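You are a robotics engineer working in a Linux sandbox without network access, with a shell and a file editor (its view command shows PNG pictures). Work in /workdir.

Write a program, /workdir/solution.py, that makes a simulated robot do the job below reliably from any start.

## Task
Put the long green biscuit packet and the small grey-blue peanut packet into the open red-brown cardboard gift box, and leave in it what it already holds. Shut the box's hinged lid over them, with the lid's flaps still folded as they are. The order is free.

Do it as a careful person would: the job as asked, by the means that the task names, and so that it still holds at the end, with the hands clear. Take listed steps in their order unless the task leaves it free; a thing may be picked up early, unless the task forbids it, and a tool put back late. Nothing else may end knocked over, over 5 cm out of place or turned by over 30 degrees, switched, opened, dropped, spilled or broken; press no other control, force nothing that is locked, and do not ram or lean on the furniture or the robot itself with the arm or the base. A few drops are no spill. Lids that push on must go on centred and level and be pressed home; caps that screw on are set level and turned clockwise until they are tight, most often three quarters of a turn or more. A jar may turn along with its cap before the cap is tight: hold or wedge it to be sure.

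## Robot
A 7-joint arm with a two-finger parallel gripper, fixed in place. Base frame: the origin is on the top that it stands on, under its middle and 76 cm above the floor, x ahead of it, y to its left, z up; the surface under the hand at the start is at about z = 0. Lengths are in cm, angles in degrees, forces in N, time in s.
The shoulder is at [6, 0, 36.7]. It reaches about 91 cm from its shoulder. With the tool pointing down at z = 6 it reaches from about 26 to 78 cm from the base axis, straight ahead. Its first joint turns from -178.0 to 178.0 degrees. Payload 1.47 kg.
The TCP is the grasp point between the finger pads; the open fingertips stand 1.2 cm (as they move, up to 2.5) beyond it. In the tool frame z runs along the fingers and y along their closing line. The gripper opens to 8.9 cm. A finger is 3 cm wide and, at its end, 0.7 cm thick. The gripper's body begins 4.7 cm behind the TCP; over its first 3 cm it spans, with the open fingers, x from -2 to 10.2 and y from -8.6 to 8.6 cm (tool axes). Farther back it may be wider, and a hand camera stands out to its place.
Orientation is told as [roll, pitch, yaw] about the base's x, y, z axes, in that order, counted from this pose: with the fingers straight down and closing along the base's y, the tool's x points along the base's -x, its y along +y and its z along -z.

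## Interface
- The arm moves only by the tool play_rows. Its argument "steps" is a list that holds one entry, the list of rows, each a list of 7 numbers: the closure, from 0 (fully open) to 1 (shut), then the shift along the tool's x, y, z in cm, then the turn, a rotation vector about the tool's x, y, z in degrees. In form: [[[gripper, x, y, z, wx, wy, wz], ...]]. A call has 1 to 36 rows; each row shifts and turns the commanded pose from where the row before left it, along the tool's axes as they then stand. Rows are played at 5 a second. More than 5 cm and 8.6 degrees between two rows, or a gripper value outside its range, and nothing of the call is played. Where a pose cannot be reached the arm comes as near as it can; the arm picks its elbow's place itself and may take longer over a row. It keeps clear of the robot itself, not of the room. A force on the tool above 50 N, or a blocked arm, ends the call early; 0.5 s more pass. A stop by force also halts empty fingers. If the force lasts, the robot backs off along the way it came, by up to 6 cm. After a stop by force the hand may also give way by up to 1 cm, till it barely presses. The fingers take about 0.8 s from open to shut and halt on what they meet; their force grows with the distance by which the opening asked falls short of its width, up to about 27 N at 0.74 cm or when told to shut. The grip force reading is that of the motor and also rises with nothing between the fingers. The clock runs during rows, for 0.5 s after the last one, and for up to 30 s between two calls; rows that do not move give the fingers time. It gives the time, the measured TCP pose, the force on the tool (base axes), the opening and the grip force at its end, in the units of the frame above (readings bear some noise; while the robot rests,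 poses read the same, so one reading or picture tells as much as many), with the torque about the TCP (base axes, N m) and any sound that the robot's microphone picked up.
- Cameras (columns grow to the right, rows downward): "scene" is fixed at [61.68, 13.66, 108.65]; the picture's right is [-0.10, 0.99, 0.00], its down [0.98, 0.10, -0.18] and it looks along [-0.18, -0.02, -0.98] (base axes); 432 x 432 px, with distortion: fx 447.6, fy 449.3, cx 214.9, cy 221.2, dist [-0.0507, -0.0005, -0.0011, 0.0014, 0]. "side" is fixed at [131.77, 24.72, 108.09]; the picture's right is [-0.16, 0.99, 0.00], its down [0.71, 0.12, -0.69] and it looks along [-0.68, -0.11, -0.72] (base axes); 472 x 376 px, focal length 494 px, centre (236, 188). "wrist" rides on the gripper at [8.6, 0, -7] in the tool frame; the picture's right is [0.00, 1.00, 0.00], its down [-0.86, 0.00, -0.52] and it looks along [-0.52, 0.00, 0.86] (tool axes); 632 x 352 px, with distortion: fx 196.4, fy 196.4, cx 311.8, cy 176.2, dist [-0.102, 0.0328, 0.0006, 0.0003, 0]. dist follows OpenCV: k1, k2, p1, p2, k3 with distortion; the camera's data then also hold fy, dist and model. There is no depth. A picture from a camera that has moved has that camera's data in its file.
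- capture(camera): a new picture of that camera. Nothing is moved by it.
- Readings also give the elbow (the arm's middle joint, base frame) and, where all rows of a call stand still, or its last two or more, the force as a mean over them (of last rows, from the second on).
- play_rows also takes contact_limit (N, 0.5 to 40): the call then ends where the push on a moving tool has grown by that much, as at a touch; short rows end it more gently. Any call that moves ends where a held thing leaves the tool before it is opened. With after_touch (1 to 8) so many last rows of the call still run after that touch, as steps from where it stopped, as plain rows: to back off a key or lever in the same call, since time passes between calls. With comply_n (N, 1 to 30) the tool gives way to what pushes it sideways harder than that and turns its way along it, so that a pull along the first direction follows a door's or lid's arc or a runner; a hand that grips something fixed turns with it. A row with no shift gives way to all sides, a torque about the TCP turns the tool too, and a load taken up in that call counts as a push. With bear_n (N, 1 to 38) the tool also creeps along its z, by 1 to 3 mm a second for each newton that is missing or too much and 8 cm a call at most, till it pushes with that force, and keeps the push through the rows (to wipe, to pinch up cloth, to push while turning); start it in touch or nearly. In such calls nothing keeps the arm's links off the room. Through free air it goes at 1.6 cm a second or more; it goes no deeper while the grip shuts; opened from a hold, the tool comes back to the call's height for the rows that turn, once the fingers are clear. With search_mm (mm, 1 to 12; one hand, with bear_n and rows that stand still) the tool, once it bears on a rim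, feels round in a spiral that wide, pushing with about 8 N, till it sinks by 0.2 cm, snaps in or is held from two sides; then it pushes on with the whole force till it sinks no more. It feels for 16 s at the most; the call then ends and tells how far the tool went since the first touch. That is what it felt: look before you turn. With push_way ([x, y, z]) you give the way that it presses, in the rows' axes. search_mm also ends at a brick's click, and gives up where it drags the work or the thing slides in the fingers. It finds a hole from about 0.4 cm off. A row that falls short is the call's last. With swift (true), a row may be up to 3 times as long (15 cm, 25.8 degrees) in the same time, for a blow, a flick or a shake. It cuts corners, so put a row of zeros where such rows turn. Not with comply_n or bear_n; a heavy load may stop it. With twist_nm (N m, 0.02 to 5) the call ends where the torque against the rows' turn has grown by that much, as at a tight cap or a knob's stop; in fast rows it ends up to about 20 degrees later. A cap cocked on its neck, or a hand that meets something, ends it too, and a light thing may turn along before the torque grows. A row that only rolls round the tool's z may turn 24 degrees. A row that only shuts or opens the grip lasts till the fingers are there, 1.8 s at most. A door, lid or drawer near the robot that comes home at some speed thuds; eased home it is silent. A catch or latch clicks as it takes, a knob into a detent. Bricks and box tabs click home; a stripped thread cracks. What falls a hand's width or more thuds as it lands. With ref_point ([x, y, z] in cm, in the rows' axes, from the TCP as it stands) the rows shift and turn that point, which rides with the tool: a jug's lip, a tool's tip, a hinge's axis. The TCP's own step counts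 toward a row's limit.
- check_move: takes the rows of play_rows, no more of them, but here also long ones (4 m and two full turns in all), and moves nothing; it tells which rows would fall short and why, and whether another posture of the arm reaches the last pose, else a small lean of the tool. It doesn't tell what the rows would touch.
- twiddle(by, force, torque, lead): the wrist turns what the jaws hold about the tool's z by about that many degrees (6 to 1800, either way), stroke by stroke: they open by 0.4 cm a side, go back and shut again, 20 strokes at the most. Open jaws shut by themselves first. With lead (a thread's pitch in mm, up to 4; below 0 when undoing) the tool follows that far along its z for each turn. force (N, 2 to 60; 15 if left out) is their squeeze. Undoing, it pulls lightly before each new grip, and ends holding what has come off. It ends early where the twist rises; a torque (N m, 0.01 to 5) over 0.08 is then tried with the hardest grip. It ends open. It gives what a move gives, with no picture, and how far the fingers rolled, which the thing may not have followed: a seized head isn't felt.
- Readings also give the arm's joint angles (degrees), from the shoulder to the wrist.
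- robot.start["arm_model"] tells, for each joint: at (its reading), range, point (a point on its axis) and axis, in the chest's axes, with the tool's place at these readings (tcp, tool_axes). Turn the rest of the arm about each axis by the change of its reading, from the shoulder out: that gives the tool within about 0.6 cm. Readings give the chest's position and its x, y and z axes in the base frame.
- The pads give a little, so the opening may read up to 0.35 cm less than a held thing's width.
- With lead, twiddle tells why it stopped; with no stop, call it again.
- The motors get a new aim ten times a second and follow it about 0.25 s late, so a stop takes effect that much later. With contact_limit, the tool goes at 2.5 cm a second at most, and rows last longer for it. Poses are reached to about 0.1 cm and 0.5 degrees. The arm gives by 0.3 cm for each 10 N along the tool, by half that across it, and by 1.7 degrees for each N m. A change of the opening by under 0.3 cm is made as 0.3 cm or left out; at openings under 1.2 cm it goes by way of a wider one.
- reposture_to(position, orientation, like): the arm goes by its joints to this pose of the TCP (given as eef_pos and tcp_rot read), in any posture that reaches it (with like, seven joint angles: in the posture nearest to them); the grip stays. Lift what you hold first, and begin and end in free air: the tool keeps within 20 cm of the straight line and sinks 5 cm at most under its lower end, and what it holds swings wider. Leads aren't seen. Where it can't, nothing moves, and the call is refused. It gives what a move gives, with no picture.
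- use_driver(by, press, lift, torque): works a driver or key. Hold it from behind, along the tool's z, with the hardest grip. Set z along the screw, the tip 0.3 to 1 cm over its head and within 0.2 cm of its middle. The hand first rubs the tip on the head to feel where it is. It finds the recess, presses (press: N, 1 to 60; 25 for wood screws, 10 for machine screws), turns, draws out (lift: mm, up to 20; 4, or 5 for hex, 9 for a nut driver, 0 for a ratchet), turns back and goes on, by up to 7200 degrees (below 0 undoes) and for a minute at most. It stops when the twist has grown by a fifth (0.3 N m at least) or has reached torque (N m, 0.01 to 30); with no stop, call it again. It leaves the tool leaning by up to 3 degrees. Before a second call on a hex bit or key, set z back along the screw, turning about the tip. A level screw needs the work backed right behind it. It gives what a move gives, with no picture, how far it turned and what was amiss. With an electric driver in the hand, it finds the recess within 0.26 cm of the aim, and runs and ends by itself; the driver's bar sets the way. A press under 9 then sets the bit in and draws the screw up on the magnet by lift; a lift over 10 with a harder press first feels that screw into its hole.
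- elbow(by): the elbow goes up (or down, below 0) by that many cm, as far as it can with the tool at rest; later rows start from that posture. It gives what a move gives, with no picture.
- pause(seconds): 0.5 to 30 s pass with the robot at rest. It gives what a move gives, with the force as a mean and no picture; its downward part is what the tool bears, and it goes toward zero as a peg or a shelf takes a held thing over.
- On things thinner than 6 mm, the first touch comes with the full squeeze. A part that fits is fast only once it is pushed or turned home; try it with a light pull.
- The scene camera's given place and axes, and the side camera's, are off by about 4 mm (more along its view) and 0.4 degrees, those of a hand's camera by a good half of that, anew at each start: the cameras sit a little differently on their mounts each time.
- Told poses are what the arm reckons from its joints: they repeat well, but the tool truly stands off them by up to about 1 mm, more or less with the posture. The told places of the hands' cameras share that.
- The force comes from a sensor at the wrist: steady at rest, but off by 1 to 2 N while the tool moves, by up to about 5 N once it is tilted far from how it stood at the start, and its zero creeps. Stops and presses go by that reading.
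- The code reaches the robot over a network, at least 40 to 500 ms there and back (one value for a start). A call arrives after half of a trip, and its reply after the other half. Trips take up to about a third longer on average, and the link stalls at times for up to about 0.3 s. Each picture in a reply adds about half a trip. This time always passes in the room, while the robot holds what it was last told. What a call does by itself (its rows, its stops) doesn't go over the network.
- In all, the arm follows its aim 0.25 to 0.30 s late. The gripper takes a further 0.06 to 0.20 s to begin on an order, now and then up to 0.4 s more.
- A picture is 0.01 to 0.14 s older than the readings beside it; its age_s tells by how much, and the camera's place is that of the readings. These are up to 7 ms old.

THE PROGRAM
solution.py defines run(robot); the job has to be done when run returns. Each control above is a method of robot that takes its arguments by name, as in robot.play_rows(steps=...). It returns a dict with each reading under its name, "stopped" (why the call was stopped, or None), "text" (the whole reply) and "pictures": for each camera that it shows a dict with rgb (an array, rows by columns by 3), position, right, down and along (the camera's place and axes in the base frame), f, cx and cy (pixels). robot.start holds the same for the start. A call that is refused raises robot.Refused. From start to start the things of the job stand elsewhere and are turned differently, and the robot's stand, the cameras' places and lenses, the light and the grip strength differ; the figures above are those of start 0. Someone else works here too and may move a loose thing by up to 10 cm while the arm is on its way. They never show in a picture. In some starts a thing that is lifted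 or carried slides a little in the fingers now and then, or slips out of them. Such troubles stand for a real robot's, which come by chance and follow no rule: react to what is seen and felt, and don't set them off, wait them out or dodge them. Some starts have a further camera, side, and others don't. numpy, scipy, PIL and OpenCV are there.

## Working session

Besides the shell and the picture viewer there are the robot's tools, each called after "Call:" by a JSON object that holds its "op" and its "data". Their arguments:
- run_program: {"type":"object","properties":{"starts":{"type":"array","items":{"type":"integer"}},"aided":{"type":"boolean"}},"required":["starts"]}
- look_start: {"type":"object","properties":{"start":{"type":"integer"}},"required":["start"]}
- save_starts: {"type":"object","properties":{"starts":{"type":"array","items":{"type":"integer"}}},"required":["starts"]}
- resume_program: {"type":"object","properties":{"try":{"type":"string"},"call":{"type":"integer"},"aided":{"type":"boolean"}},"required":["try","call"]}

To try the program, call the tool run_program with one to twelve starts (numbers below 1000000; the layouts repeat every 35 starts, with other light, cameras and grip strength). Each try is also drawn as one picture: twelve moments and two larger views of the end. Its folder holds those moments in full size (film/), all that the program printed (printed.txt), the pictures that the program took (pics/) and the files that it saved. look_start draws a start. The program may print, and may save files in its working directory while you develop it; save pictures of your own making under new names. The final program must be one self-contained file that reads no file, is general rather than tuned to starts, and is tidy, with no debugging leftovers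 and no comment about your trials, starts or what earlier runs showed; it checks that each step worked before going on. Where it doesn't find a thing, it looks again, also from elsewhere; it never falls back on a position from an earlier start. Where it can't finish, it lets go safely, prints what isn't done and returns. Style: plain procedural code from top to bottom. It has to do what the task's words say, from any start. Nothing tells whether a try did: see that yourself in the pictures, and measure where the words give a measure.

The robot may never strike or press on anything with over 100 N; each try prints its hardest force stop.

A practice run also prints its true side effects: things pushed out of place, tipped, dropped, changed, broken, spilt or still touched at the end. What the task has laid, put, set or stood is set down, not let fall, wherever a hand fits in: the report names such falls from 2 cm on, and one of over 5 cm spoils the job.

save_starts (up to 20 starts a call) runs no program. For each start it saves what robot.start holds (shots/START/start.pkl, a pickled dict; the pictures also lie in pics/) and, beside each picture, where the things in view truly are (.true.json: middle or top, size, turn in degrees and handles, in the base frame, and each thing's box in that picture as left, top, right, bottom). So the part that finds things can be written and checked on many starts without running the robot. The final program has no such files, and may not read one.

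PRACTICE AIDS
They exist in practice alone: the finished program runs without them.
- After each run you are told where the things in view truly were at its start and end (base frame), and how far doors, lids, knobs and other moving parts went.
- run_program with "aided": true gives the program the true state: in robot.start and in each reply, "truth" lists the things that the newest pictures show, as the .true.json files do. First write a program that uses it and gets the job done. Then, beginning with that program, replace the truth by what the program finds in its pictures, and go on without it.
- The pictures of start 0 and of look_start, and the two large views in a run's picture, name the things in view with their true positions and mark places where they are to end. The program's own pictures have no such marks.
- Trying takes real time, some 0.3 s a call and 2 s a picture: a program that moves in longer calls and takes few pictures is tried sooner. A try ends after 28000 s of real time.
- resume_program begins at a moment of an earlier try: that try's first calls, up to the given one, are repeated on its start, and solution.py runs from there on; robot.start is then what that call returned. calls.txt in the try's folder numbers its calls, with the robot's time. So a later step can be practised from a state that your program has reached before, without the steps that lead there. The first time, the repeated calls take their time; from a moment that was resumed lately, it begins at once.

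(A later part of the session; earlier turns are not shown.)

```bash
cd /workdir/dev; cat p1_model.py p2_vision.py
```

```text
"""Packs a biscuit packet and a peanut packet into a gift box and shuts its lid.

Lengths are in cm and angles in degrees. A pose of the tool is (position, rotation matrix).
The box's frame has x along its length, y toward the hinge and z up; a box is (x, y, yaw, lid),
where lid is the angle by which the lid stands open.
"""
import itertools

import cv2
import numpy as np
from scipy import ndimage, optimize
from scipy.spatial.transform import Rotation

UP = np.array([0.0, 0.0, 1.0])
TOOL_DOWN = np.diag([-1.0, 1.0, -1.0])
CAMERA = np.array([8.6, 0.0, -7.0])
FULL_GAP, APPROACH, RELEASE, CLEAR_OF_PACKET = 8.88, 1.7, 0.6, 5.0
CRUISE, CARRY_STEP, STEREO_BASE, LID_CLEAR, STRAIN_LIMIT = 28.0, 2.0, 5.0, 1.5, 25.0
JOINT_LOW = np.array([-165.0, -110.0, -40.0, 34.0, -105.0, -88.0, -168.0])
JOINT_HIGH = np.array([165.0, 112.0, 40.0, 172.0, 105.0, 170.0, 168.0])
# Balls that cover the arm: a joint, the way from it along its axis and along the next joint's, and the radius.
ARM_BALLS = [(2, -22, 0, 9.0), (2, -10, 0, 7.0), (3, 1, 0, 7.0), (3, -8, 0, 6.0), (3, -8, 8, 7.0), (4, -25, 0, 6.0),
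             (4, -18, 0, 5.0), (4, -13, -4, 4.5), (4, -8, -7, 4.3), (4, -3, -8, 4.3), (4, 0, -7, 4.9),
             (4, 0, -2, 4.9), (4, 0, 2, 4.9), (6, -11, 0, 5.0)]

BOX_X, BOX_Y, BOX_TOP = 9.0, 6.85, 6.3
LID_LENGTH, LID_OPEN = 13.5, 100.0
PAPER_EDGE, PAPER_TOP, WAFER_EDGE, WAFER_TOP = 0.6, 1.7, -3.9, 3.2
PACKET_FACE = 1.3
PACKET_GRID = np.array([(x, y, 0.0) for x in (-0.5, 0.0, 0.5) for y in (-0.5, -0.25, 0.0, 0.25, 0.5)])
MIDDLE, CORNERS = 7, [0, 4, 10, 14]
HEADINGS = (-90.0, 90.0, 0.0, 180.0)
CLOTH = (4.3, -0.14, 0.2)

# size: width and length; hold: the opening that carries it without crushing it;
# redness: the most red over green (as a logarithm) that its ground shows;
# print: (shape, x, y, half width, half height, colour) in the packet's frame.
PACKETS = {
    "biscuit packet": dict(size=(5.6, 11.2), hold=3.2, redness=-0.2, ground=(56, 128, 96), print=[
        ("bar", 0.0, 3.3, 2.1, 0.6, (165, 200, 180)), ("bar", 0.0, 1.9, 2.1, 0.25, (150, 175, 90)),
        ("disc", -0.75, -0.2, 1.4, 1.45, (240, 195, 85)), ("disc", 0.6, -1.65, 1.4, 1.45, (240, 195, 85)),
        ("bar", 0.0, -3.7, 2.1, 0.3, (170, 175, 155))]),
    "peanut packet": dict(size=(6.6, 9.2), hold=3.4, redness=0.07, ground=(112, 128, 152), print=[
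        ("disc", 0.0, 1.05, 2.35, 2.45, (240, 228, 200)), ("bar", 0.0, -2.55, 3.1, 0.95, (210, 192, 160)),
        ("disc", -0.65, 0.7, 0.95, 0.9, (220, 172, 100)), ("disc", 0.65, 1.55, 0.95, 0.9, (220, 172, 100))]),
}


# ---------------------------------------------------------------- geometry

def turn(axes, angles):
    return Rotation.from_euler(axes, angles, degrees=True).as_matrix()


def unit(v):
    return v / np.linalg.norm(v, axis=-1, keepdims=True)


def wrap(angle, period=360.0):
    return (angle + period / 2) % period - period / 2


def bearing_of(point):
    """The direction of a point as seen from the robot's column."""
    return np.degrees(np.arctan2(point[1], point[0] - 6.0))


def ahead(bearing, distance):
    """The point of the table at that direction and distance from the robot's column."""
    return from_frame((6.0, 0.0, bearing), [distance, 0.0, 0.0])


def combos(*values):
    return np.array(list(itertools.product(*values)), float)


def tool_rotation(heading, pitch=0.0, roll=0.0):
    """The tool with its camera toward heading; pitch raises the camera's side, roll one finger."""
    angles = np.stack(np.broadcast_arrays(heading + 180.0, pitch, roll), -1)
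    return turn("ZYX", angles) @ TOOL_DOWN


def from_frame(frame, points):
    """Base coordinates of points given in an upright frame (x, y, yaw, ...)."""
    return np.asarray(points, float) @ turn("z", frame[2]).T + [frame[0], frame[1], 0.0]


def to_frame(frame, points):
    return (np.asarray(points, float) - [frame[0], frame[1], 0.0]) @ turn("z", frame[2])


def outline(name, packet):
    """A grid of points over the ground on which a packet (x, y, yaw, ...) lies."""
    return from_frame(packet, PACKET_GRID * [*PACKETS[name]["size"], 0])


def block_points(low, high, step):
    return combos(*[np.linspace(a, b, int((b - a) / step) + 2) for a, b in zip(low, high)])


def search(cost, ranges, count=300):
    """The values within the ranges that cost least, and their cost, by a narrowing random search."""
    random, (low, high) = np.random.default_rng(0), np.array(ranges, float).T
    values = random.uniform(low, high, (2 * count, len(low)))
    for spread in 0.2 * 0.72 ** np.arange(13):
        costs = cost(values)
        best = values[np.argsort(costs)[:count // 15]]
        parents, a, b = best[random.integers(len(best), size=(3, count))]
        noise = spread * (high - low) * random.normal(size=parents.shape) * (random.random(parents.shape) < 0.4)
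        values = np.clip(np.vstack([best, parents + 0.5 * (a - b) + noise]), low, high)
    return best[0], costs.min()


def distance_field(points, low, high, step):
    low = np.array(low, float)
    free = np.ones(((high - low) / step).astype(int) + 1, bool)
    cells = np.rint((points - low) / step).astype(int)
    free[tuple(cells[((cells >= 0) & (cells < free.shape)).all(1)].T)] = False
    return (ndimage.distance_transform_edt(free) * step).astype(np.float32), low, step


def distance_at(field, points):
    grid, low, step = field
    cells = ((points - low) / step).astype(np.float32)
    inside = np.clip(cells, 0, np.float32(grid.shape) - 1)
    beyond = np.einsum("...k,...k", cells - inside, cells - inside) * step ** 2
    return np.sqrt(grid[tuple(np.moveaxis((inside + 0.5).astype(np.int32), -1, 0))] ** 2 + beyond)


# ---------------------------------------------------------------- the arm and the hand

def arm_chain(start):
    model, chest = start["arm_model"], np.array(start["chest position"], float)
    return dict(at=np.array(model["at"]), point=np.array(model["point"]) + chest,
                axis=unit(np.array(model["axis"], float)), tcp=np.array(model["tcp"]) + chest,
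                tool=Rotation.from_matrix(np.array(model["tool_axes"]).T).as_matrix())


def forward(arm, joints):
    """Tool positions and rotations, joint points and joint axes for rows of joint angles."""
    rot, shift = np.tile(np.eye(3), (len(joints), 1, 1)), np.zeros((len(joints), 3))
    points, axes = [], []
    for point, axis, angle in zip(arm["point"], arm["axis"], np.radians(joints - arm["at"]).T):
        points.append(rot @ point + shift)
        axes.append(rot @ axis)
        cross, angle = np.cross(np.eye(3), axis), angle[:, None, None]
        rot = rot @ (np.eye(3) + np.sin(angle) * cross + (1 - np.cos(angle)) * (cross @ cross))
        shift = points[-1] - rot @ point
    return rot @ arm["tcp"] + shift, rot @ arm["tool"], np.stack(points, 1), np.stack(axes, 1)


def inverse(arm, positions, rotations, joints=None):
    """Elbow-up joint angles for many poses, and by how much each misses its pose."""
    if joints is None:
        wrist = positions - 24.7 * rotations[:, :, 2] - arm["point"][0]
        bearing = np.degrees(np.arctan2(wrist[:, 1], wrist[:, 0]))
        camera = np.degrees(np.arctan2(-rotations[:, 0, 1], rotations[:, 1, 1])) + 180.0
        reach = np.clip((np.hypot(wrist[:, 0], wrist[:, 1]) - 25.0) / 45.0, 0, 1)
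        zero = np.zeros(len(wrist))
        joints = np.stack([bearing, 60 * reach - 5, zero, 160 - 100 * reach, zero, 25 + 35 * reach,
                           wrap(bearing - camera)], 1)
    joints = np.clip(joints, JOINT_LOW, JOINT_HIGH)
    miss, busy = np.full(len(joints), 9.0), np.arange(len(joints))
    for _ in range(30):
        tcp, rot, points, axes = forward(arm, joints[busy])
        twist = Rotation.from_matrix(rotations[busy] @ rot.transpose(0, 2, 1)).as_rotvec()
        error = np.hstack([positions[busy] - tcp, 25.0 * twist])
        miss[busy] = np.linalg.norm(error, axis=1)
        jacobian = np.concatenate([np.cross(axes, tcp[:, None] - points), 25.0 * axes], 2)
        room = np.minimum(joints[busy] - JOINT_LOW, JOINT_HIGH - joints[busy])
        ease = np.clip(room / 15.0, 0.03, 1.0)[:, :, None] * jacobian
        pull = np.linalg.solve(jacobian.transpose(0, 2, 1) @ ease + 2.0 * np.eye(6), error[:, :, None])
        step = np.degrees(ease @ pull)[:, :, 0]
        step /= np.maximum(1.0, np.abs(step).max(1, keepdims=True) / 20.0)
        joints[busy] = np.clip(joints[busy] + step, JOINT_LOW, JOINT_HIGH)
        busy = busy[miss[busy] > 0.05]
        if not len(busy):
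            break
    return joints, miss


def link_balls(arm, joints):
    """Centres and radii of balls that cover the upper arm, the elbow, the bowed forearm and the wrist."""
    points, axes = forward(arm, joints)[2:]
    centres = [points[:, k] + along * axes[:, k] + across * axes[:, (k + 1) % 7] for k, along, across, _ in ARM_BALLS]
    return np.stack(centres, 1), np.array(ARM_BALLS)[:, 3]


def finger_swing(gap):
    return np.arcsin((gap / 2 - 0.9) / 5.5)


def fingertip(gap):
    """How far the fingertips stand beyond the TCP at an opening."""
    return 5.5 * np.cos(finger_swing(gap)) - 2.98


def hand_balls(gap):
    """Centres (tool frame) and radii of balls that cover the hand at an opening."""
    swing, tip, side = finger_swing(gap), fingertip(gap), gap / 2
    pivot = np.array([side + 2.6, tip - 6.1])
    knuckle = np.array([3.5, -9.1]) + 5.35 * np.array([np.sin(swing + 0.41), np.cos(swing + 0.41)])
    half = [(x, side + radius, tip - back, radius) for x in (-1.1, 0.0, 1.1)
            for back, radius in ((0.38, 0.38), (1.2, 0.45), (2.1, 0.55), (3.0, 0.55), (3.8, 0.6))]
    half += [(x, pivot[0] - d, pivot[1] + d, 0.68) for x in (-0.8, 0.8) for d in (0.0, 0.75, 1.5)]
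    half += [(0.0, *(pivot + share * (knuckle - pivot)), 0.6) for share in (0.5, 1.0)]
    half += [(0.0, *(knuckle + share * ([3.5, -9.1] - knuckle)), 0.7) for share in (0.25, 0.5)]
    half += [(x, y, -5.7, 1.1) for x in (-1.2, 1.2) for y in (1.2, 3.8)]
    half += [(0.0, 2.6, -7.3, 2.6), (0.0, 2.1, -10.2, 3.0), (0.0, 1.2, -13.0, 3.5), (0.0, 1.3, -16.3, 4.1)]
    balls = half + [(x, -y, z, radius) for x, y, z, radius in half]
    balls += [(9.1, 0, -7.5, 1.9), (7.0, 0, -9.2, 0.9), (5.2, 0, -10.4, 0.9), (-4.0, 0, -8.8, 2.0),
              (-4.0, 0, -10.3, 2.0), (0, 0, -20.5, 4.5), (0, 0, -25.0, 5.0)]
    balls = np.array(balls)
    return balls[:, :3], balls[:, 3]


def placed(points, positions, rotations):
    """Points of the tool frame at many poses: an array of poses by points by 3."""
    return points @ rotations.transpose(0, 2, 1) + positions[..., None, :]


def stand_distance(points):
    """Distance to the robot's raised base plate and to its column; below zero inside them."""
    beyond = np.abs(points - [0.6, 4.3, 0.0]) - [13.8, 17.4, 10.0]
    plate = np.linalg.norm(np.maximum(beyond, 0.0), axis=-1) + np.minimum(beyond.max(-1), 0.0)
    column = np.hypot(np.hypot(points[..., 0] - 6.0, points[..., 1]), np.maximum(points[..., 2] - 38.0, 0)) - 7.5
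    return np.minimum(plate, column)


# ---------------------------------------------------------------- the box

def lid_axes(lid):
    """The direction from the hinge to the lid's free edge and the lid's outward normal."""
    angle = np.radians(lid)
    return np.array([0.0, -np.cos(angle), np.sin(angle)]), np.array([0.0, np.sin(angle), np.cos(angle)])


def box_panels(lid):
    """The card's panels in the box's frame, as four corners each, counterclockwise from outside."""
    x, y, top = BOX_X, BOX_Y, BOX_TOP
    along, out = lid_axes(lid)

    def on_lid(corners):
        return [[a, y, top] + b * along - depth * out for a, b, depth in corners]

    wing = [(12.0, 0.0), (9.0, 4.3), (4.5, 4.6), (0.8, 0.0)]
    end = LID_LENGTH
    return np.array([
        [(-x, -y, 0), (x, -y, 0), (x, -y, top), (-x, -y, top)],
        [(x, y, 0), (-x, y, 0), (-x, y, top), (x, y, top)],
        [(-x, y, 0), (-x, -y, 0), (-x, -y, top), (-x, y, top)],
        [(x, -y, 0), (x, y, 0), (x - 0.1, y, top), (x - 0.1, -y, top)],
        [(x + 0.1, -y, 0), (x + 0.1, y, 0), (x + 0.75, y, top), (x + 0.75, -y, top)],
        on_lid([(-8.8, end, 0), (8.8, end, 0), (8.8, 0, 0), (-8.8, 0, 0)]),
        on_lid([(-8.4, end - 0.5, 2.4), (8.4, end - 0.5, 2.4), (8.8, end, 0), (-8.8, end, 0)]),
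        on_lid([(8.7, b, depth) for b, depth in wing]),
        on_lid([(-8.7, b, depth) for b, depth in wing[::-1]])], float)


def panel_points(panels, step):
    """Points spread over panels, with their outward normals scaled to the area each stands for."""
    points, areas = [], []
    for a, b, c, d in panels:
        counts = [int(np.ceil(max(np.linalg.norm(e), np.linalg.norm(f)) / step))
                  for e, f in ((b - a, c - d), (d - a, c - b))]
        u, v = combos(*[(np.arange(n) + 0.5) / n for n in counts]).T[:, :, None]
        points.append((1 - v) * (a + u * (b - a)) + v * (d + u * (c - d)))
        areas.append(np.cross((1 - v) * (b - a) + v * (c - d), (1 - u) * (d - a) + u * (c - b)) / len(u))
    return np.vstack(points), np.vstack(areas)


def hidden_by(panels, points, eye):
    """Which points have a panel between them and the eye."""
    hidden, sight = np.zeros(len(points), bool), eye - points
    for panel in panels:
        normal = np.cross(panel[2] - panel[0], panel[3] - panel[1])
        share = (panel[0] - points) @ normal / (sight @ normal + 1e-9)
        meet = points + share[:, None] * sight
        inward = np.cross(normal, np.roll(panel, -1, 0) - panel)
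        hidden |= (share > 1e-3) & (share < 1) & (meet @ inward.T > (panel * inward).sum(1)).all(1)
    return hidden


# ---------------------------------------------------------------- pictures

def colour_features(rgb):
    """Log brightness, log red over green and log blue over green."""
    log = np.log(rgb.astype(np.float32) + 4.0)
    return np.stack([log.mean(-1), log[..., 0] - log[..., 1], log[..., 2] - log[..., 1]], -1)


def ramp(value, zero, one):
    return np.clip((value - zero) / (one - zero), 0.0, 1.0)


def make_view(picture, centres, radii, on_hand):
    """A picture without distortion and colour cast; the balls that cover the robot are masked out."""
    height, width = picture["rgb"].shape[:2]
    lens = np.array([[picture["f"], 0, picture["cx"]], [0, picture.get("fy", picture["f"]), picture["cy"]], [0, 0, 1]])
    maps = cv2.initUndistortRectifyMap(lens, np.array(picture.get("dist", [0.0] * 5), float), None, lens,
                                       (width, height), cv2.CV_32FC1)
    rgb = cv2.remap(np.ascontiguousarray(picture["rgb"]), *maps, cv2.INTER_LINEAR).astype(np.float32)
    view = dict(lens=lens, eye=np.array(picture["position"], float),
                axes=np.array([picture["right"], picture["down"], picture["along"]], float))
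    valid = (maps[0] > 1) & (maps[0] < width - 2) & (maps[1] > 1) & (maps[1] < height - 2)
    if on_hand:
        valid[int(picture["cy"] + 0.69 * picture["f"]):] = False
    rays = unit(pixel_rays(view, np.stack(np.meshgrid(np.arange(width), np.arange(height)), -1))).astype(np.float32)
    for offset, radius in zip((centres - view["eye"]).astype(np.float32), radii):
        if np.linalg.norm(offset) > radius + 2.5:
            valid &= rays @ offset < np.sqrt(offset @ offset - radius ** 2)
    soft = colour_features(cv2.GaussianBlur(rgb, (0, 0), 5))
    cloth, cast = valid & (soft[..., 2] - soft[..., 1] > 0.12) & (soft[..., 0] < 5.0), 0.0
    for _ in range(3):
        if cloth.mean() > 0.02:
            cast = np.median(soft[cloth], 0) - np.float32(CLOTH)
        bright, red, blue = np.moveaxis(soft - cast, -1, 0)
        cloth = valid & (blue - red > 0.18) & (blue > 0.09) & (bright < 5.0)
    colour = colour_features(cv2.GaussianBlur(rgb, (0, 0), 0.6)) - cast
    hue = np.degrees(np.arctan2(colour[..., 2], colour[..., 1]))
    strong = ramp(np.hypot(colour[..., 1], colour[..., 2]), 0.08, 0.22)
    red = strong * ramp(hue, -49, -37) * ramp(hue, 6, -4) * ramp(colour[..., 1], 1.1, 0.85)
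    tan = strong * ramp(hue, -37, -49) * ramp(hue, -88, -76)
    view.update(valid=valid.astype(np.float32), colour=colour, cloth=cloth.astype(np.float32),
                card=np.stack([red * valid, tan * valid, valid], -1).astype(np.float32))
    return view


def pixel_rays(view, pixels):
    lens = view["lens"]
    flat = (pixels - lens[:2, 2]) / lens.diagonal()[:2]
    return flat @ view["axes"][:2] + view["axes"][2]


def pixels_of(view, points):
    seen = (points - view["eye"]) @ (view["lens"] @ view["axes"]).T
    return np.where(seen[..., 2:] > 1.0, seen[..., :2] / np.maximum(seen[..., 2:], 1.0), -9.0).astype(np.float32)


def on_level(view, pixels, z):
    rays = pixel_rays(view, pixels)
    return view["eye"] + rays * ((z - view["eye"][2]) / rays[..., 2])[..., None]


def sample(view, layer, points):
    """A layer of a view at a two-dimensional array of points; zero outside the picture."""
    return cv2.remap(view[layer], pixels_of(view, points), None, cv2.INTER_LINEAR)


def level_grid(centre, half, step):
    span = np.arange(-half, half + step / 2, step)
    return np.stack([*np.meshgrid(span, span), np.zeros((len(span), len(span)))], -1) + centre


def corrected(view, error):
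    """A view of the hand's camera with the error of its mount (shift, then turn) taken out."""
    return dict(view, eye=view["eye"] + error[:3] @ view["axes"],
                axes=Rotation.from_rotvec(error[3:], degrees=True).as_matrix() @ view["axes"])


def mount_error(views, centre):
    """The error of the hand camera's mount that makes the table cloth agree between its views."""
    grid, pairs = level_grid([centre[0], centre[1], 0.0], 36.0, 0.18), []
    flat = [np.clip(sample(view, "colour", grid)[..., 0] * 70 - 170, 0, 255).astype(np.uint8) for view in views]
    for i, j in itertools.combinations(range(len(views)), 2):
        shared = (sample(views[i], "cloth", grid) * sample(views[j], "cloth", grid) > 0.9).astype(np.uint8)
        first = cv2.goodFeaturesToTrack(flat[i], 300, 0.02, 10, mask=cv2.erode(shared, np.ones((21, 21))))
        if first is None:
            continue
        second, found, _ = cv2.calcOpticalFlowPyrLK(flat[i], flat[j], first, None, winSize=(25, 25), maxLevel=1)
        good = (found[:, 0] == 1) & (np.linalg.norm(second - first, axis=2)[:, 0] < 10)
        spots = [grid[0, 0] + 0.18 * np.c_[cells[good, 0], np.zeros(good.sum())] for cells in (first, second)]
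        pairs.append((views[i], pixels_of(views[i], spots[0]), views[j], pixels_of(views[j], spots[1])))
    if sum(len(pair[1]) for pair in pairs) < 30:
        return np.zeros(6)

    def mismatch(error):
        gaps = [on_level(corrected(a, error), in_a, 0.0) - on_level(corrected(b, error), in_b, 0.0)
                for a, in_a, b, in_b in pairs]
        return np.r_[np.vstack(gaps)[:, :2].ravel(), 0.3 * error]

    return optimize.least_squares(mismatch, np.zeros(6), loss="soft_l1", f_scale=0.08).x


def raised_points(first, second):
    """Points that stand above the table, from two views of the hand's camera taken side by side."""
    def local(image):
        return cv2.blur(image, (9, 9))

    height, width = first["valid"].shape
    pixels = np.stack(np.meshgrid(np.arange(0, width, 2), np.arange(0, height, 2)), -1)
    here, valid = first["colour"][::2, ::2, 0].copy(), first["valid"][::2, ::2].copy()
    spread = local(here * here) - local(here) ** 2
    levels = np.r_[-76.0, -20.0, -0.7, 0.0, 0.7, 1.5, np.arange(2.5, 19.0, 0.75)]
    matches = []
    for z in levels:
        points = on_level(first, pixels, z)
        there = sample(second, "colour", points)[..., 0]
        match = (local(here * there) - local(here) * local(there)) / np.sqrt(
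            (spread + 5e-4) * (local(there * there) - local(there) ** 2 + 5e-4))
        matches.append(np.where(local(valid * sample(second, "valid", points)) > 0.99, match, np.nan))
    matches = np.array(matches)
    low = np.nan_to_num(matches[levels < 2], nan=1.0).max(0)
    matches = np.nan_to_num(matches, nan=-1.0)
    z = levels[matches.argmax(0)].astype(np.float32)
    sure = (matches.max(0) > np.maximum(0.8, low + 0.2)) & (pixel_rays(first, pixels)[..., 2] < -0.3)
    sure &= (ndimage.maximum_filter(z, 3) - ndimage.minimum_filter(z, 3)) < 2.0
    sure = ndimage.binary_opening(sure, np.ones((3, 3)))
    return on_level(first, pixels[sure], z[sure])


# ---------------------------------------------------------------- finding the box

def card_sights(views, box, step):
    """For each view: the points of the card that it sees, their areas, and which show the red outside."""
    panels, sights = box_panels(box[3]), []
    points, areas = panel_points(panels, step)
    for view in views:
        eye = to_frame(box, view["eye"])
        facing = (areas * unit(eye - points)).sum(1)
        lit = (points[:, 2] > WAFER_TOP + 0.5) & (points[:, 0] < BOX_X + 0.05)
        seen = ~hidden_by(panels, points, eye) & ((facing > 0) | lit)
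        sights.append((view, points[seen], np.abs(facing[seen]), facing[seen] > 0))
    return sights


def card_agreement(sights, boxes):
    """For each box: the area with the expected colour less that without, and the area in view."""
    rotations, origins = turn("z", boxes[:, 2:3]), boxes[:, :3] * [1, 1, 0]
    score, total = np.zeros(len(boxes)), np.zeros(len(boxes))
    for view, points, areas, outside in sights:
        red, tan, valid = np.moveaxis(sample(view, "card", placed(points, origins, rotations)), -1, 0)
        weights = areas * np.where(outside, 1.0, 0.4)
        score += (np.where(outside, 2 * red - 0.5 * tan, 2 * tan - 0.5 * red) - valid) @ weights
        total += valid @ weights
    return score, total


def fit_box(views, box, steps=(1.2, 0.6, 0.3, 0.15, 0.07)):
    """The box that fits the views best near a guess, and how well it fits (up to 1)."""
    box, moves = np.array(box, float), combos([0, -1, 1], [0, -1, 1], [0, -5, 5], [0])
    for step in steps:
        sights = card_sights(views, box, max(0.35, step))
        for _ in range(8):
            score, total = card_agreement(sights, box + step * moves)
            best = score.argmax()
            box += step * moves[best]
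            if best == 0:
                break
    return box, score[best] / max(total[best], 120.0)


def fit_lid(views, guess, angles):
    """The same, with that one of the lid angles at which the box covers most of the card in the pictures."""
    def covered(box):
        sights = [(view, points, areas / ((to_frame(box, view["eye"]) - points) ** 2).sum(1), outside)
                  for view, points, areas, outside in card_sights(views, box, 0.35)]
        return card_agreement(sights, box[None])[0][0]

    fits = [fit_box(views, np.r_[guess[:3], lid], (1.2, 0.6, 0.3, 0.15)) for lid in angles]
    return max(fits, key=lambda fit: covered(fit[0]))


def fit_open_box(views, guess):
    """The same, with the lid at the guessed angle unless another one fits clearly better."""
    box, fit = fit_box(views, guess)
    if fit > 0.86:
        return box, fit
    other, other_fit = fit_lid(views, box, np.arange(40.0, 125.0, 4.0))
    return (other, other_fit) if other_fit > fit + 0.1 else (box, fit)


def find_boxes(views, lid):
    """Places where the views may show the box, the likeliest first, each with its fit."""
    guesses, shifts = [], combos([-4.5, -1.5, 1.5, 4.5], [-4.5, -1.5, 1.5, 4.5], [0], [0])
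    for x, y in combos(np.arange(-30, 100, 12), np.arange(-96, 97, 12)):
        around = block_points([x - 13, y - 13, 2], [x + 13, y + 13, 20], 2.5)[None]
        if not 18 < np.hypot(x - 6, y) < 98 or sum(sample(v, "card", around)[..., 0].mean() for v in views) < 0.04:
            continue
        for yaw in range(0, 360, 20):
            boxes = np.array([x, y, yaw, lid]) + shifts
            score = card_agreement(card_sights(views, np.array([x, y, yaw, lid]), 2.5), boxes)[0]
            guesses.append((score.max(), boxes[score.argmax()]))
    guesses.sort(key=lambda guess: -guess[0])
    fits = [fit_box(views, box, (1.6, 0.8, 0.4)) for _, box in guesses[:12]]
    return sorted(fits, key=lambda fit: -fit[1])


# ---------------------------------------------------------------- finding a packet

def packet_pattern(name, yaw, step, rim):
    """A drawing of a packet on the cloth seen from above, and the part that counts: up to rim beyond its edge."""
    packet = PACKETS[name]
    x, y, _ = np.moveaxis(level_grid([0, 0, 0], step * np.ceil(7.2 / step), step) @ turn("z", yaw), -1, 0)
    edge = np.maximum(np.abs(x) - packet["size"][0] / 2 + 0.2, np.abs(y) - packet["size"][1] / 2 + 0.1)
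    layers = [(edge, packet["ground"])]
    for shape, cx, cy, rx, ry, colour in packet["print"]:
        bar = np.maximum(np.abs(x - cx) - rx, np.abs(y - cy) - ry)
        layers.append((bar if shape == "bar" else (np.hypot((x - cx) / rx, (y - cy) / ry) - 1) * rx, colour))
    rgb = np.zeros(x.shape + (3,)) + [62, 72, 89]
    for outside, colour in layers:
        rgb += ramp(outside, 0.25, -0.25)[..., None] * (colour - rgb)
    return colour_features(rgb), (edge < rim).astype(np.float32)


def packet_likeness(view, name, grid, step, yaws, rim=1.0):
    """How like the packet each place of a level grid looks (up to 1), for each of the yaws."""
    def summed(image, kernel):
        return cv2.filter2D(image, -1, kernel, borderType=cv2.BORDER_CONSTANT)

    weights, cloth = np.float32([0.4, 1.0, 1.0]), np.float32(CLOTH)
    seen = (sample(view, "colour", grid) - cloth) * weights * (sample(view, "valid", grid) > 0.9)[..., None]
    seen = cv2.GaussianBlur(seen, (0, 0), 0.25 / step)
    layers, power, maps = cv2.split(seen), (seen ** 2).sum(-1), []
    for yaw in yaws:
        pattern, part = packet_pattern(name, yaw, step, rim)
        part /= part.sum()
        pattern = (pattern - cloth) * weights
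        mean = (pattern * part[..., None]).sum((0, 1))
        pattern -= mean
        means = [summed(layer, part) for layer in layers]
        shared = sum(summed(layer, pattern[..., k] * part) for k, layer in enumerate(layers))
        spread = summed(power, part) - sum(m * m for m in means) + ((pattern ** 2).sum(-1) * part).sum()
        tint = (means[1] - mean[1]) ** 2 + (means[2] - mean[2]) ** 2
        maps.append(2 * shared / (spread + tint))
    return np.array(maps)


def find_packets(views, name):
    """Places (x, y, yaw, z) where the views may show the packet, the likeliest first."""
    step, yaws = 0.6, np.arange(0, 360, 20)
    grid = level_grid([10.0, 0.0, 1.3], 93.0, step)[:, 80:]
    maps = np.sort([ndimage.maximum_filter(packet_likeness(view, name, grid, step, yaws), (1, 3, 3))
                    * (0.7 + 0.3 * ramp(cv2.blur(sample(view, "cloth", grid), (31, 31)), 0.1, 0.45))
                    for view in views], 0)
    likeness = 0.7 * maps[-1] + 0.3 * np.maximum(maps[-2:][0], 0)
    best = likeness.max(0) * (np.hypot(grid[..., 0] - 6, grid[..., 1]) < 96)
    found = []
    for _ in range(4):
        cell = np.unravel_index(best.argmax(), best.shape)
        found.append((np.array([*grid[cell][:2], yaws[likeness[(slice(None), *cell)].argmax()], 1.3]), best[cell]))
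        best[np.linalg.norm(grid - grid[cell], axis=-1) < 6] = 0
    return found


def right_colour(view, name, packet):
    """Whether the packet's ground has the colour asked for: others of its make differ only in that."""
    ends = combos(np.linspace(-0.38, 0.38, 9), [-0.45, -0.42, 0.42, 0.45], [1]) * [*PACKETS[name]["size"], packet[3]]
    return np.median(sample(view, "colour", from_frame(packet, ends)[None])[0, :, 1]) < PACKETS[name]["redness"]


def fit_packet(views, name, centre, radius, heights, rim=1.0, yaws=np.arange(0, 360, 10)):
    """The packet (x, y, yaw, z) that fits close views best around a place, and its likeness."""
    def best_fit(middle, half, step, yaws, z):
        grid = level_grid([middle[0], middle[1], z], half + 7.5, step)
        likeness = np.mean([packet_likeness(view, name, grid, step, yaws, rim) for view in views], 0)
        likeness *= np.linalg.norm(grid[..., :2] - middle[:2], axis=-1) <= half
        k, *cell = np.unravel_index(likeness.argmax(), likeness.shape)
        return np.array([*grid[tuple(cell)][:2], yaws[k], z]), likeness.max()

    rough = max((best_fit(centre, radius, 0.4, yaws, z) for z in heights), key=lambda fit: fit[1])[0]
    return best_fit(rough, 1.0, 0.15, rough[2] + np.arange(-10, 11, 2), rough[3])


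def follow_held(first, now, held):
    """The points of a held packet after it has slid and swung in the fingers between two views
    (all in the tool's frame), and how well its print then agrees between the two (up to 1)."""
    def detail(view):
        colour = cv2.GaussianBlur(view["colour"], (0, 0), 2.0)
        colour -= cv2.GaussianBlur(colour, (0, 0), 14.0)
        return dict(view, colour=np.tanh(colour * np.float32([1.0, 6.0, 6.0])))

    def moved(points, values):
        return placed(points - held[MIDDLE], held[MIDDLE] + values[:, :3], turn("y", values[:, 3:]))

    def cost(values):
        after = sample(now, "colour", moved(face, values)).reshape(len(values), -1)
        match = after @ unit(before) / (np.linalg.norm(after, axis=1) + 0.1)
        return ((values / [10, 6, 8, 150]) ** 2).sum(1) - match

    first, now = detail(first), detail(now)
    across, along = held[12] - held[2], held[9] - held[5]
    spots = combos(np.linspace(-0.25, 0.25, 15), np.linspace(-0.22, 0.35, 29))
    face = spots @ [across, along * np.sign(along[0])] + held[MIDDLE] - np.outer(1.2 - 4.3 * spots[:, 1] ** 2, UP)
    face = face[sample(first, "valid", face[None])[0] > 0.9]
    before = sample(first, "colour", face[None]).ravel()
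    values, least = search(cost, [(-2.5, 2.5), (-0.8, 0.8), (-0.8, 1.6), (-30, 30)], 250)
    return moved(held, values[None])[0], -least
```

```bash
cd /workdir/dev; cat p3_plan.py
```

```text
# ---------------------------------------------------------------- planning
# A plan is the set of values with the least strain; one with more than STRAIN_LIMIT is not carried out.

def strain(value, fine, limit):
    """Zero while the value is fine, one at its limit, and steeply more beyond."""
    excess = np.maximum((value - fine) / (limit - fine), 0.0)
    return excess ** 2 + 20.0 * np.maximum(excess - 1.0, 0.0)


def box_field(lid):
    paper = block_points([-8.6, -6.5, 0.5], [PAPER_EDGE, 6.5, PAPER_TOP], 0.2)
    wafer = block_points([-8.6, -6.5, PAPER_TOP], [WAFER_EDGE, 6.5, WAFER_TOP], 0.2)
    card = panel_points(box_panels(lid), 0.15)[0]
    return distance_field(np.vstack([card, paper, wafer]), [-15, -13, 0], [16, 21, 26], 0.2)


def room_field(points):
    columns = np.vstack([points * [1, 1, share] for share in np.linspace(0.1, 1, 10)] + [[[6, 0, 0]]])
    return distance_field(columns, [-40, -105, 0], [110, 105, 36], 1.0)


def free_room(job, points):
    """The distance of points to the box and to the other things that have been seen."""
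    if job["box"] is None:
        return points[..., 2]
    return np.minimum(distance_at(job["card"], to_frame(job["box"], points)), distance_at(job["room"], points))


def shifted(positions, way, shares):
    """Positions, one for each plan, shifted by several shares of a way: an array of shares by plans by 3."""
    return positions + np.reshape(shares, (-1, 1, 1)) * way


def crowding(job, path, rotations, gap, room_to_box):
    """The strain of paths on which the hand comes near other things, the robot's stand or the box."""
    centres, radii = hand_balls(gap)
    centres = placed(centres, path, rotations)
    total = strain((distance_at(job["room"], centres) - radii).min((0, 2)), 3.0, 0.8)
    total += 2.0 * strain((stand_distance(centres) - radii).min((0, 2)), 2.2, 0.2)
    if room_to_box:
        to_box = (distance_at(job["card"], to_frame(job["box"], centres)) - radii).min((0, 2))
        total += strain(to_box, room_to_box, 0.2 * room_to_box)
    return total


def posture_strain(job, *path):
    """The strain of the arm's postures along a path of poses, each given for many plans at once."""
    joints, worst = None, 0.0
    for positions, rotations in path:
        joints, miss = inverse(job["arm"], positions, rotations, joints)
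        room = np.minimum(joints - JOINT_LOW, JOINT_HIGH - joints).min(1)
        bends = 0.3 * (strain(room, 10.0, 0.0) + strain(joints[:, 1], -30.0, -70.0)
                       + strain(np.abs(joints[:, 2]), 10.0, 80.0) + ramp(joints[:, 5], 25.0, 5.0))
        links, radii = link_balls(job["arm"], joints)
        low = strain((links[..., 2] - radii).min(1), 16.0, 8.0)
        near = strain((free_room(job, links) - radii).min(1), 6.0, 2.0)
        worst = np.maximum(worst, strain(np.minimum(miss, 0.9 + 0.1 * miss), 0.05, 0.4) + bends + low + near)
    return worst


def lean_of(rotations):
    return np.degrees(np.arccos(np.clip(-rotations[:, 2, 2], -1, 1)))


def at_cruise(positions):
    return positions * [1, 1, 0] + CRUISE * UP


def plan_look(job, target, heading, spread, slant=0.0):
    """A pose at cruising height from which the hand's camera sees a target, heading about as given and
    looking back at about that slant. With a packet in the fingers, the target is kept to one side of it."""
    best_sight = unit(np.array([-0.4, 0.0 if job["held"] is None else 0.75, 1.0]))
    best_line = turn("yz", [slant, heading]) @ UP

    def poses(values):
        return at_cruise(values[:, :3]), tool_rotation(*values[:, 2:].T)

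    def cost(values):
        positions, rotations = poses(values)
        line = unit(positions + rotations @ CAMERA - target)
        sight = -(line[:, None] @ rotations)[:, 0]
        aside = np.degrees(np.arccos(np.c_[sight[:, 0], np.abs(sight[:, 1]), sight[:, 2]] @ best_sight))
        passed = target + np.arange(5.0, 21.0, 2.0)[:, None, None] * line / line[:, 2:]
        blocked = ramp(np.minimum(free_room(job, passed), stand_distance(passed)), 6.0, 0.0).max(0)
        sideways = STEREO_BASE * rotations[:, :, 1] * [1, 1, 0]
        return (strain(aside, 0.0, 30.0) + strain(np.degrees(np.arccos(line @ best_line)), 0.0, 40.0)
                + strain(lean_of(rotations), 0.0, 70.0) + 0.3 * ((values[:, 2] - heading) / spread) ** 2
                + strain(stand_distance(positions), 16.0, 10.0) + (0.0 if slant else 2.0 * blocked)
                + posture_strain(job, (positions, rotations), (positions + sideways, rotations)))

    ranges = [(target[0] - 32, target[0] + 32), (target[1] - 32, target[1] + 32),
              (heading - spread, heading + spread), (-25, 35), (-20, 20)]
    positions, rotations = poses(search(cost, ranges, 150)[0][None])
    return positions[0], rotations[0]


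def astride(packet, rotations, gap):
    """The tool's positions with the fingers at an opening astride a packet, their tips just clear of what it
    lies on. Pitched fingers hold by their lower corners, so these are brought toward the packet's middle."""
    positions = ([packet[0], packet[1], 0.0] - (fingertip(gap) - 0.7) * rotations[:, :, 2]
                 + 2.0 * rotations[:, 2, :1] * rotations[:, :, 0])
    positions[:, 2] = packet[3] - PACKET_FACE + 0.2 + np.abs(rotations[:, 2]) @ [1.5, gap / 2 + 0.7, fingertip(gap)]
    return positions


def grasp_poses(name, packet, values):
    """For rows of (turn from the packet's length, pitch, roll, slant of the way out): the tool's
    rotation, its position once it holds the packet, and the shift to cruising height."""
    rotations = tool_rotation(packet[2] + 90.0 + values[:, 0], values[:, 1], values[:, 2])
    positions = astride(packet, rotations, PACKETS[name]["hold"])
    way = UP - values[:, 3:] * rotations[:, :, 2] * [1, 1, 0]
    return rotations, positions, way * (CRUISE - positions[:, 2:])


def held_points(name, packet, values, rotations, positions):
    """A grid of points in the packet's middle plane, in the tool's frame once it is grasped."""
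    grid = PACKET_GRID * [*PACKETS[name]["size"], 0]
    middle = np.tile([packet[0], packet[1], packet[3] - PACKET_FACE + 1.0], (len(values), 1))
    return (placed(grid, middle, turn("z", packet[2] + values[:, :1])) - positions[:, None]) @ rotations


def grasp_strain(job, name, packet, values, shift=0.0):
    """The strain of grasps of a packet, as it lies or after it has been shifted."""
    rotations, positions, way = grasp_poses(name, packet, values)
    gap = PACKETS[name]["size"][0] + APPROACH
    lowest = astride(packet, rotations, gap) + shift
    crowd = crowding(job, shifted(lowest, way, np.linspace(0.0, 0.7, 9)), rotations, gap, 2.0)
    lifted = outline(name, packet)[:, None, None] + shift + np.array([0.35, 0.5, 0.65])[:, None, None] * way
    crowd += strain(distance_at(job["card"], to_frame(job["box"], lifted)).min((0, 1)), 2.5, 0.5)
    for position, rotation in job["failed"]:
        apart = np.degrees(Rotation.from_matrix(rotation.T @ rotations).magnitude())
        crowd += 3.0 * ramp(np.linalg.norm(positions + shift - position, axis=1), 4.0, 2.0) * ramp(apart, 25.0, 10.0)
    return (crowd + posture_strain(job, (positions + shift + way, rotations), (lowest, rotations))
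            + strain(np.abs(wrap(values[:, 0], 180.0)), 0.0, 15.0) + strain(values[:, 1], 0.0, 28.0)
            + strain(values[:, 1], 0.0, -25.0) + strain(np.abs(values[:, 2]), 0.0, 6.0) + 0.2 * values[:, 3] ** 2)


def place_poses(job, held, values):
    """For rows of (the packet's middle, heading, pitch, roll) in the box's frame: the tool's poses."""
    rotations = tool_rotation(job["box"][2] + values[:, 3], values[:, 4], values[:, 5])
    return from_frame(job["box"], values[:, :3]) - (rotations @ held[:, MIDDLE, :, None])[..., 0], rotations


def support_height(job, points):
    """The height of what lies in the box under points of its frame."""
    height = 0.1 + 1.4 * ramp(points[..., 0], PAPER_EDGE + 0.5, PAPER_EDGE - 1.0)
    height += 1.7 * ramp(points[..., 0], WAFER_EDGE + 0.5, WAFER_EDGE - 0.5)
    for name, packet in job["packed"].items():
        edge = (np.abs(to_frame(packet, points)[..., :2]) - np.array(PACKETS[name]["size"]) / 2).max(-1)
        height = np.maximum(height, (packet[3] + 0.8) * ramp(edge, 0.5, -0.5))
    return height


def place_strain(job, name, held, values):
    positions, rotations = place_poses(job, held, values)
    points = to_frame(job["box"], placed(held, positions, rotations))
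    under = support_height(job, points)
    free = points[..., 2] - under - np.prod(1.0 - 1.6 * PACKET_GRID ** 2, 1)
    fall = points[:, MIDDLE, 2] - 1.0 - under.mean(1)
    spokes = points[:, CORNERS] - points[:, MIDDLE, None]
    tilt = np.degrees(np.arccos(np.minimum(np.abs(unit(np.cross(spokes[:, 0], spokes[:, 1]))[:, 2]), 1.0)))
    corners = values[:, None, :2] + unit(spokes[..., :2]) * np.linalg.norm(spokes, axis=-1, keepdims=True)
    home, front = (2.0, 5.9) if job["packed"] else (4.0, BOX_Y)
    margin = np.minimum(([8.5, BOX_Y] - corners).min((1, 2)), (corners + [7.5, front]).min((1, 2)))
    hold, release = PACKETS[name]["hold"], PACKETS[name]["size"][0] + RELEASE
    stages = [(np.linspace(0.0, CLEAR_OF_PACKET, 4), release, 0.95), ([0.0, 2.0], hold, 0.95),
              (np.arange(4.0, 17.0, 1.5), hold, 1.4)]
    crowd = np.max([crowding(job, shifted(positions, UP, heights), rotations, gap, room)
                    for heights, gap, room in stages], 0)
    return (crowd + posture_strain(job, (positions, rotations), (at_cruise(positions), rotations))
            + strain(margin, 1.3, 0.2) + strain(free.min(1), 0.1, -0.7) + 2.0 * strain(fall, 0.0, 3.0)
            + strain(tilt, 0.0, 42.0) + strain(lean_of(rotations), 0.0, 70.0)
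            + 0.1 * (values[:, 0] - home) ** 2 + 0.8 * under.mean(1))


def place_ranges(heading):
    return [(-2.0, 5.5), (-2.0, 2.0), (1.0, 7.0), (heading - 50.0, heading + 50.0), (-40.0, 45.0), (-35.0, 35.0)]


def least_strain(cost, choices, enough):
    """The best plan over several sets of ranges; the later ones are searched only while none is good enough."""
    plans = []
    for ranges in choices:
        if len(plans) < 2 or min(plan[1] for plan in plans) > enough:
            plans.append(search(cost, ranges))
    return min(plans, key=lambda plan: plan[1])


def plan_transfer(job, name, packet):
    """The values of the grasp that, with the best way of laying the packet in the box, strains least."""
    def cost(values):
        grasps = values[:, :4]
        held = held_points(name, packet, grasps, *grasp_poses(name, packet, grasps)[:2])
        return grasp_strain(job, name, packet, grasps) + place_strain(job, name, held, values[:, 4:])

    return least_strain(cost, [[(flip - 18, flip + 18), (-36, 40), (-9, 9), (0, 1)] + place_ranges(heading)
                               for heading, flip in combos(HEADINGS, [0, 180])], 3.0)


def plan_place(job, name):
    """The values of the best way to lay the held packet in the box, and their strain."""
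    return least_strain(lambda values: place_strain(job, name, job["held"][None], values),
                        [place_ranges(heading) for heading in HEADINGS], 0.0)


def adjust_place(job, name, planned):
    """The same, but close to an earlier plan: it allows for how the packet has since slid in the fingers."""
    leeway = np.array([1.0, 1.0, 1.5, 6.0, 8.0, 4.0])
    return search(lambda values: place_strain(job, name, job["held"][None], values),
                  np.c_[planned - leeway, planned + leeway], 120)


def plan_drag(job, name, packet, views):
    """The path on which the shut fingers, pressed on a packet, draw it over the cloth to where it is
    easier to grasp; the strain of that path, and the strain of the grasp afterwards."""
    def path(values):
        rotations = tool_rotation(*values[:, 2:5].T)
        first = astride(packet, rotations, 0.0) + 0.25 * UP - rotations[:, :, 2] * [0.7, 0.7, 0]
        last = first + values[:, :3] * [1, 1, 0]
        back = rotations[:, :, 2] / rotations[:, 2:, 2]
        top = first + back * (CRUISE - first[:, 2:])
        return [(positions, rotations)
                for positions in (top, first + 8.0 * back, first + 3.0 * back, first, last, at_cruise(last))]

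    def afterwards(values):
        grasps = np.c_[180.0 * values[:, 5].round(), values[:, 6], np.zeros((len(values), 2))]
        return grasp_strain(job, name, packet, grasps, values[:, :3] * [0.85, 0.85, 0])

    def cost(values):
        poses = path(values)
        (top, rotations), (first, _), (last, _) = poses[0], poses[3], poses[4]
        swept = np.vstack([shifted(first, top - first, np.linspace(0.1, 0.7, 7)),
                           shifted(first, last - first, np.linspace(0.0, 1.0, 8)),
                           shifted(last, UP, np.arange(2.5, 18.0, 2.5))])
        way = (last - first)[:, None]
        passed = outline(name, packet) + np.array([0.3, 0.65, 1.0])[:, None, None, None] * way
        ground = np.hstack([passed[1], passed[2] + 2.5 * unit(way)])
        covered = (np.abs(to_frame(packet, ground)[..., :2]) < np.array(PACKETS[name]["size"]) / 2).all(-1)
        off_cloth = ((1.0 - np.max([sample(view, "cloth", ground) for view in views], 0)) * ~covered).mean(1)
        room = free_room(job, passed).min(2)
        return (crowding(job, swept, rotations, 0.0, 2.0) + posture_strain(job, poses[0], poses[3], poses[4])
                + strain(lean_of(rotations), 0.0, 50.0) + strain(off_cloth, 0.0, 0.08)
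                + strain(room.min(0), 1.5, 0.3) + strain(room[2], 5.0, 1.0)
                + strain(np.linalg.norm(values[:, :2], axis=1), 5.0, 20.0))

    values = search(lambda values: cost(values) + np.minimum(afterwards(values), 30.0),
                    [(-20, 20), (-20, 20), (-180, 180), (-45, 45), (-40, 40), (0, 1), (-36, 40)], 600)[0][None]
    poses = [(positions[0], rotations[0]) for positions, rotations in path(values)]
    return poses, cost(values)[0], afterwards(values)[0]


def lid_poses(job, values, lid, clear=0.0):
    """For rows of (x, distance from the hinge, heading, pitch, roll): the poses at which the shut fingers
    rest on the lid's outside at an angle, and how near the rest of the hand then comes to the lid."""
    along, out = lid_axes(lid)
    rotations = tool_rotation(*values[:, 2:].T)
    radius = 11.0 + (values[:, 1] - 11.0) * lid / job["box"][3]
    tips = np.outer(values[:, 0], [1, 0, 0]) + [0, BOX_Y, BOX_TOP + 0.1] + np.outer(radius, along)
    positions = tips - fingertip(0.0) * rotations[:, :, 2]
    centres, radii = hand_balls(0.0)
    finger = centres[:, 2] > fingertip(0.0) - 4.0
    balls = placed(centres, positions, rotations) - [0, BOX_Y, BOX_TOP + 0.1]
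    beyond, above = np.maximum(balls @ along - LID_LENGTH, 0.0), balls @ out
    depths = np.sqrt(np.maximum(radii ** 2 - beyond ** 2, 0.0)) - above
    sunk = np.where(finger & (beyond < radii + 0.1), depths, -9.0).max(1)
    above += sunk[:, None]
    near = (np.hypot(beyond, np.maximum(np.abs(above + 1.3) - 1.3, 0.0)) - radii)[:, ~finger].min(1)
    return from_frame(job["box"], positions + np.outer(sunk + clear, out)), turn("z", job["box"][2]) @ rotations, near


def plan_lid(job):
    """The values of the best way to push the lid shut, and their strain."""
    def cost(values):
        start, rotations, _ = lid_poses(job, values, job["box"][3], LID_CLEAR)
        crowd = crowding(job, shifted(start, UP, np.arange(0.0, 8.0, 1.5)), rotations, 0.0, 1.0)
        path = [(at_cruise(start), rotations), (start, rotations)]
        for lid in job["box"][3] * np.array([1.0, 0.75, 0.5, 0.25, 0.0]):
            positions, _, near = lid_poses(job, values, lid)
            crowd = np.maximum(crowd, strain(near, 1.2, 0.1) + crowding(job, positions[None], rotations, 0.0, None))
        path.append((positions, rotations))
        return (crowd + posture_strain(job, *path) + strain(lean_of(rotations), 0.0, 70.0)
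                + strain(np.abs(values[:, 0]), 0.0, 12.0) + strain(np.abs(values[:, 1] - 11.0), 0.0, 4.0)
                + 0.1 * np.cos(np.radians(values[:, 2])) ** 2)

    return least_strain(cost, [[(-6, 6), (9.5, 13.0), (heading - 55, heading + 55), (-60, 60), (-50, 50)]
                               for heading in HEADINGS], 0.3)
```

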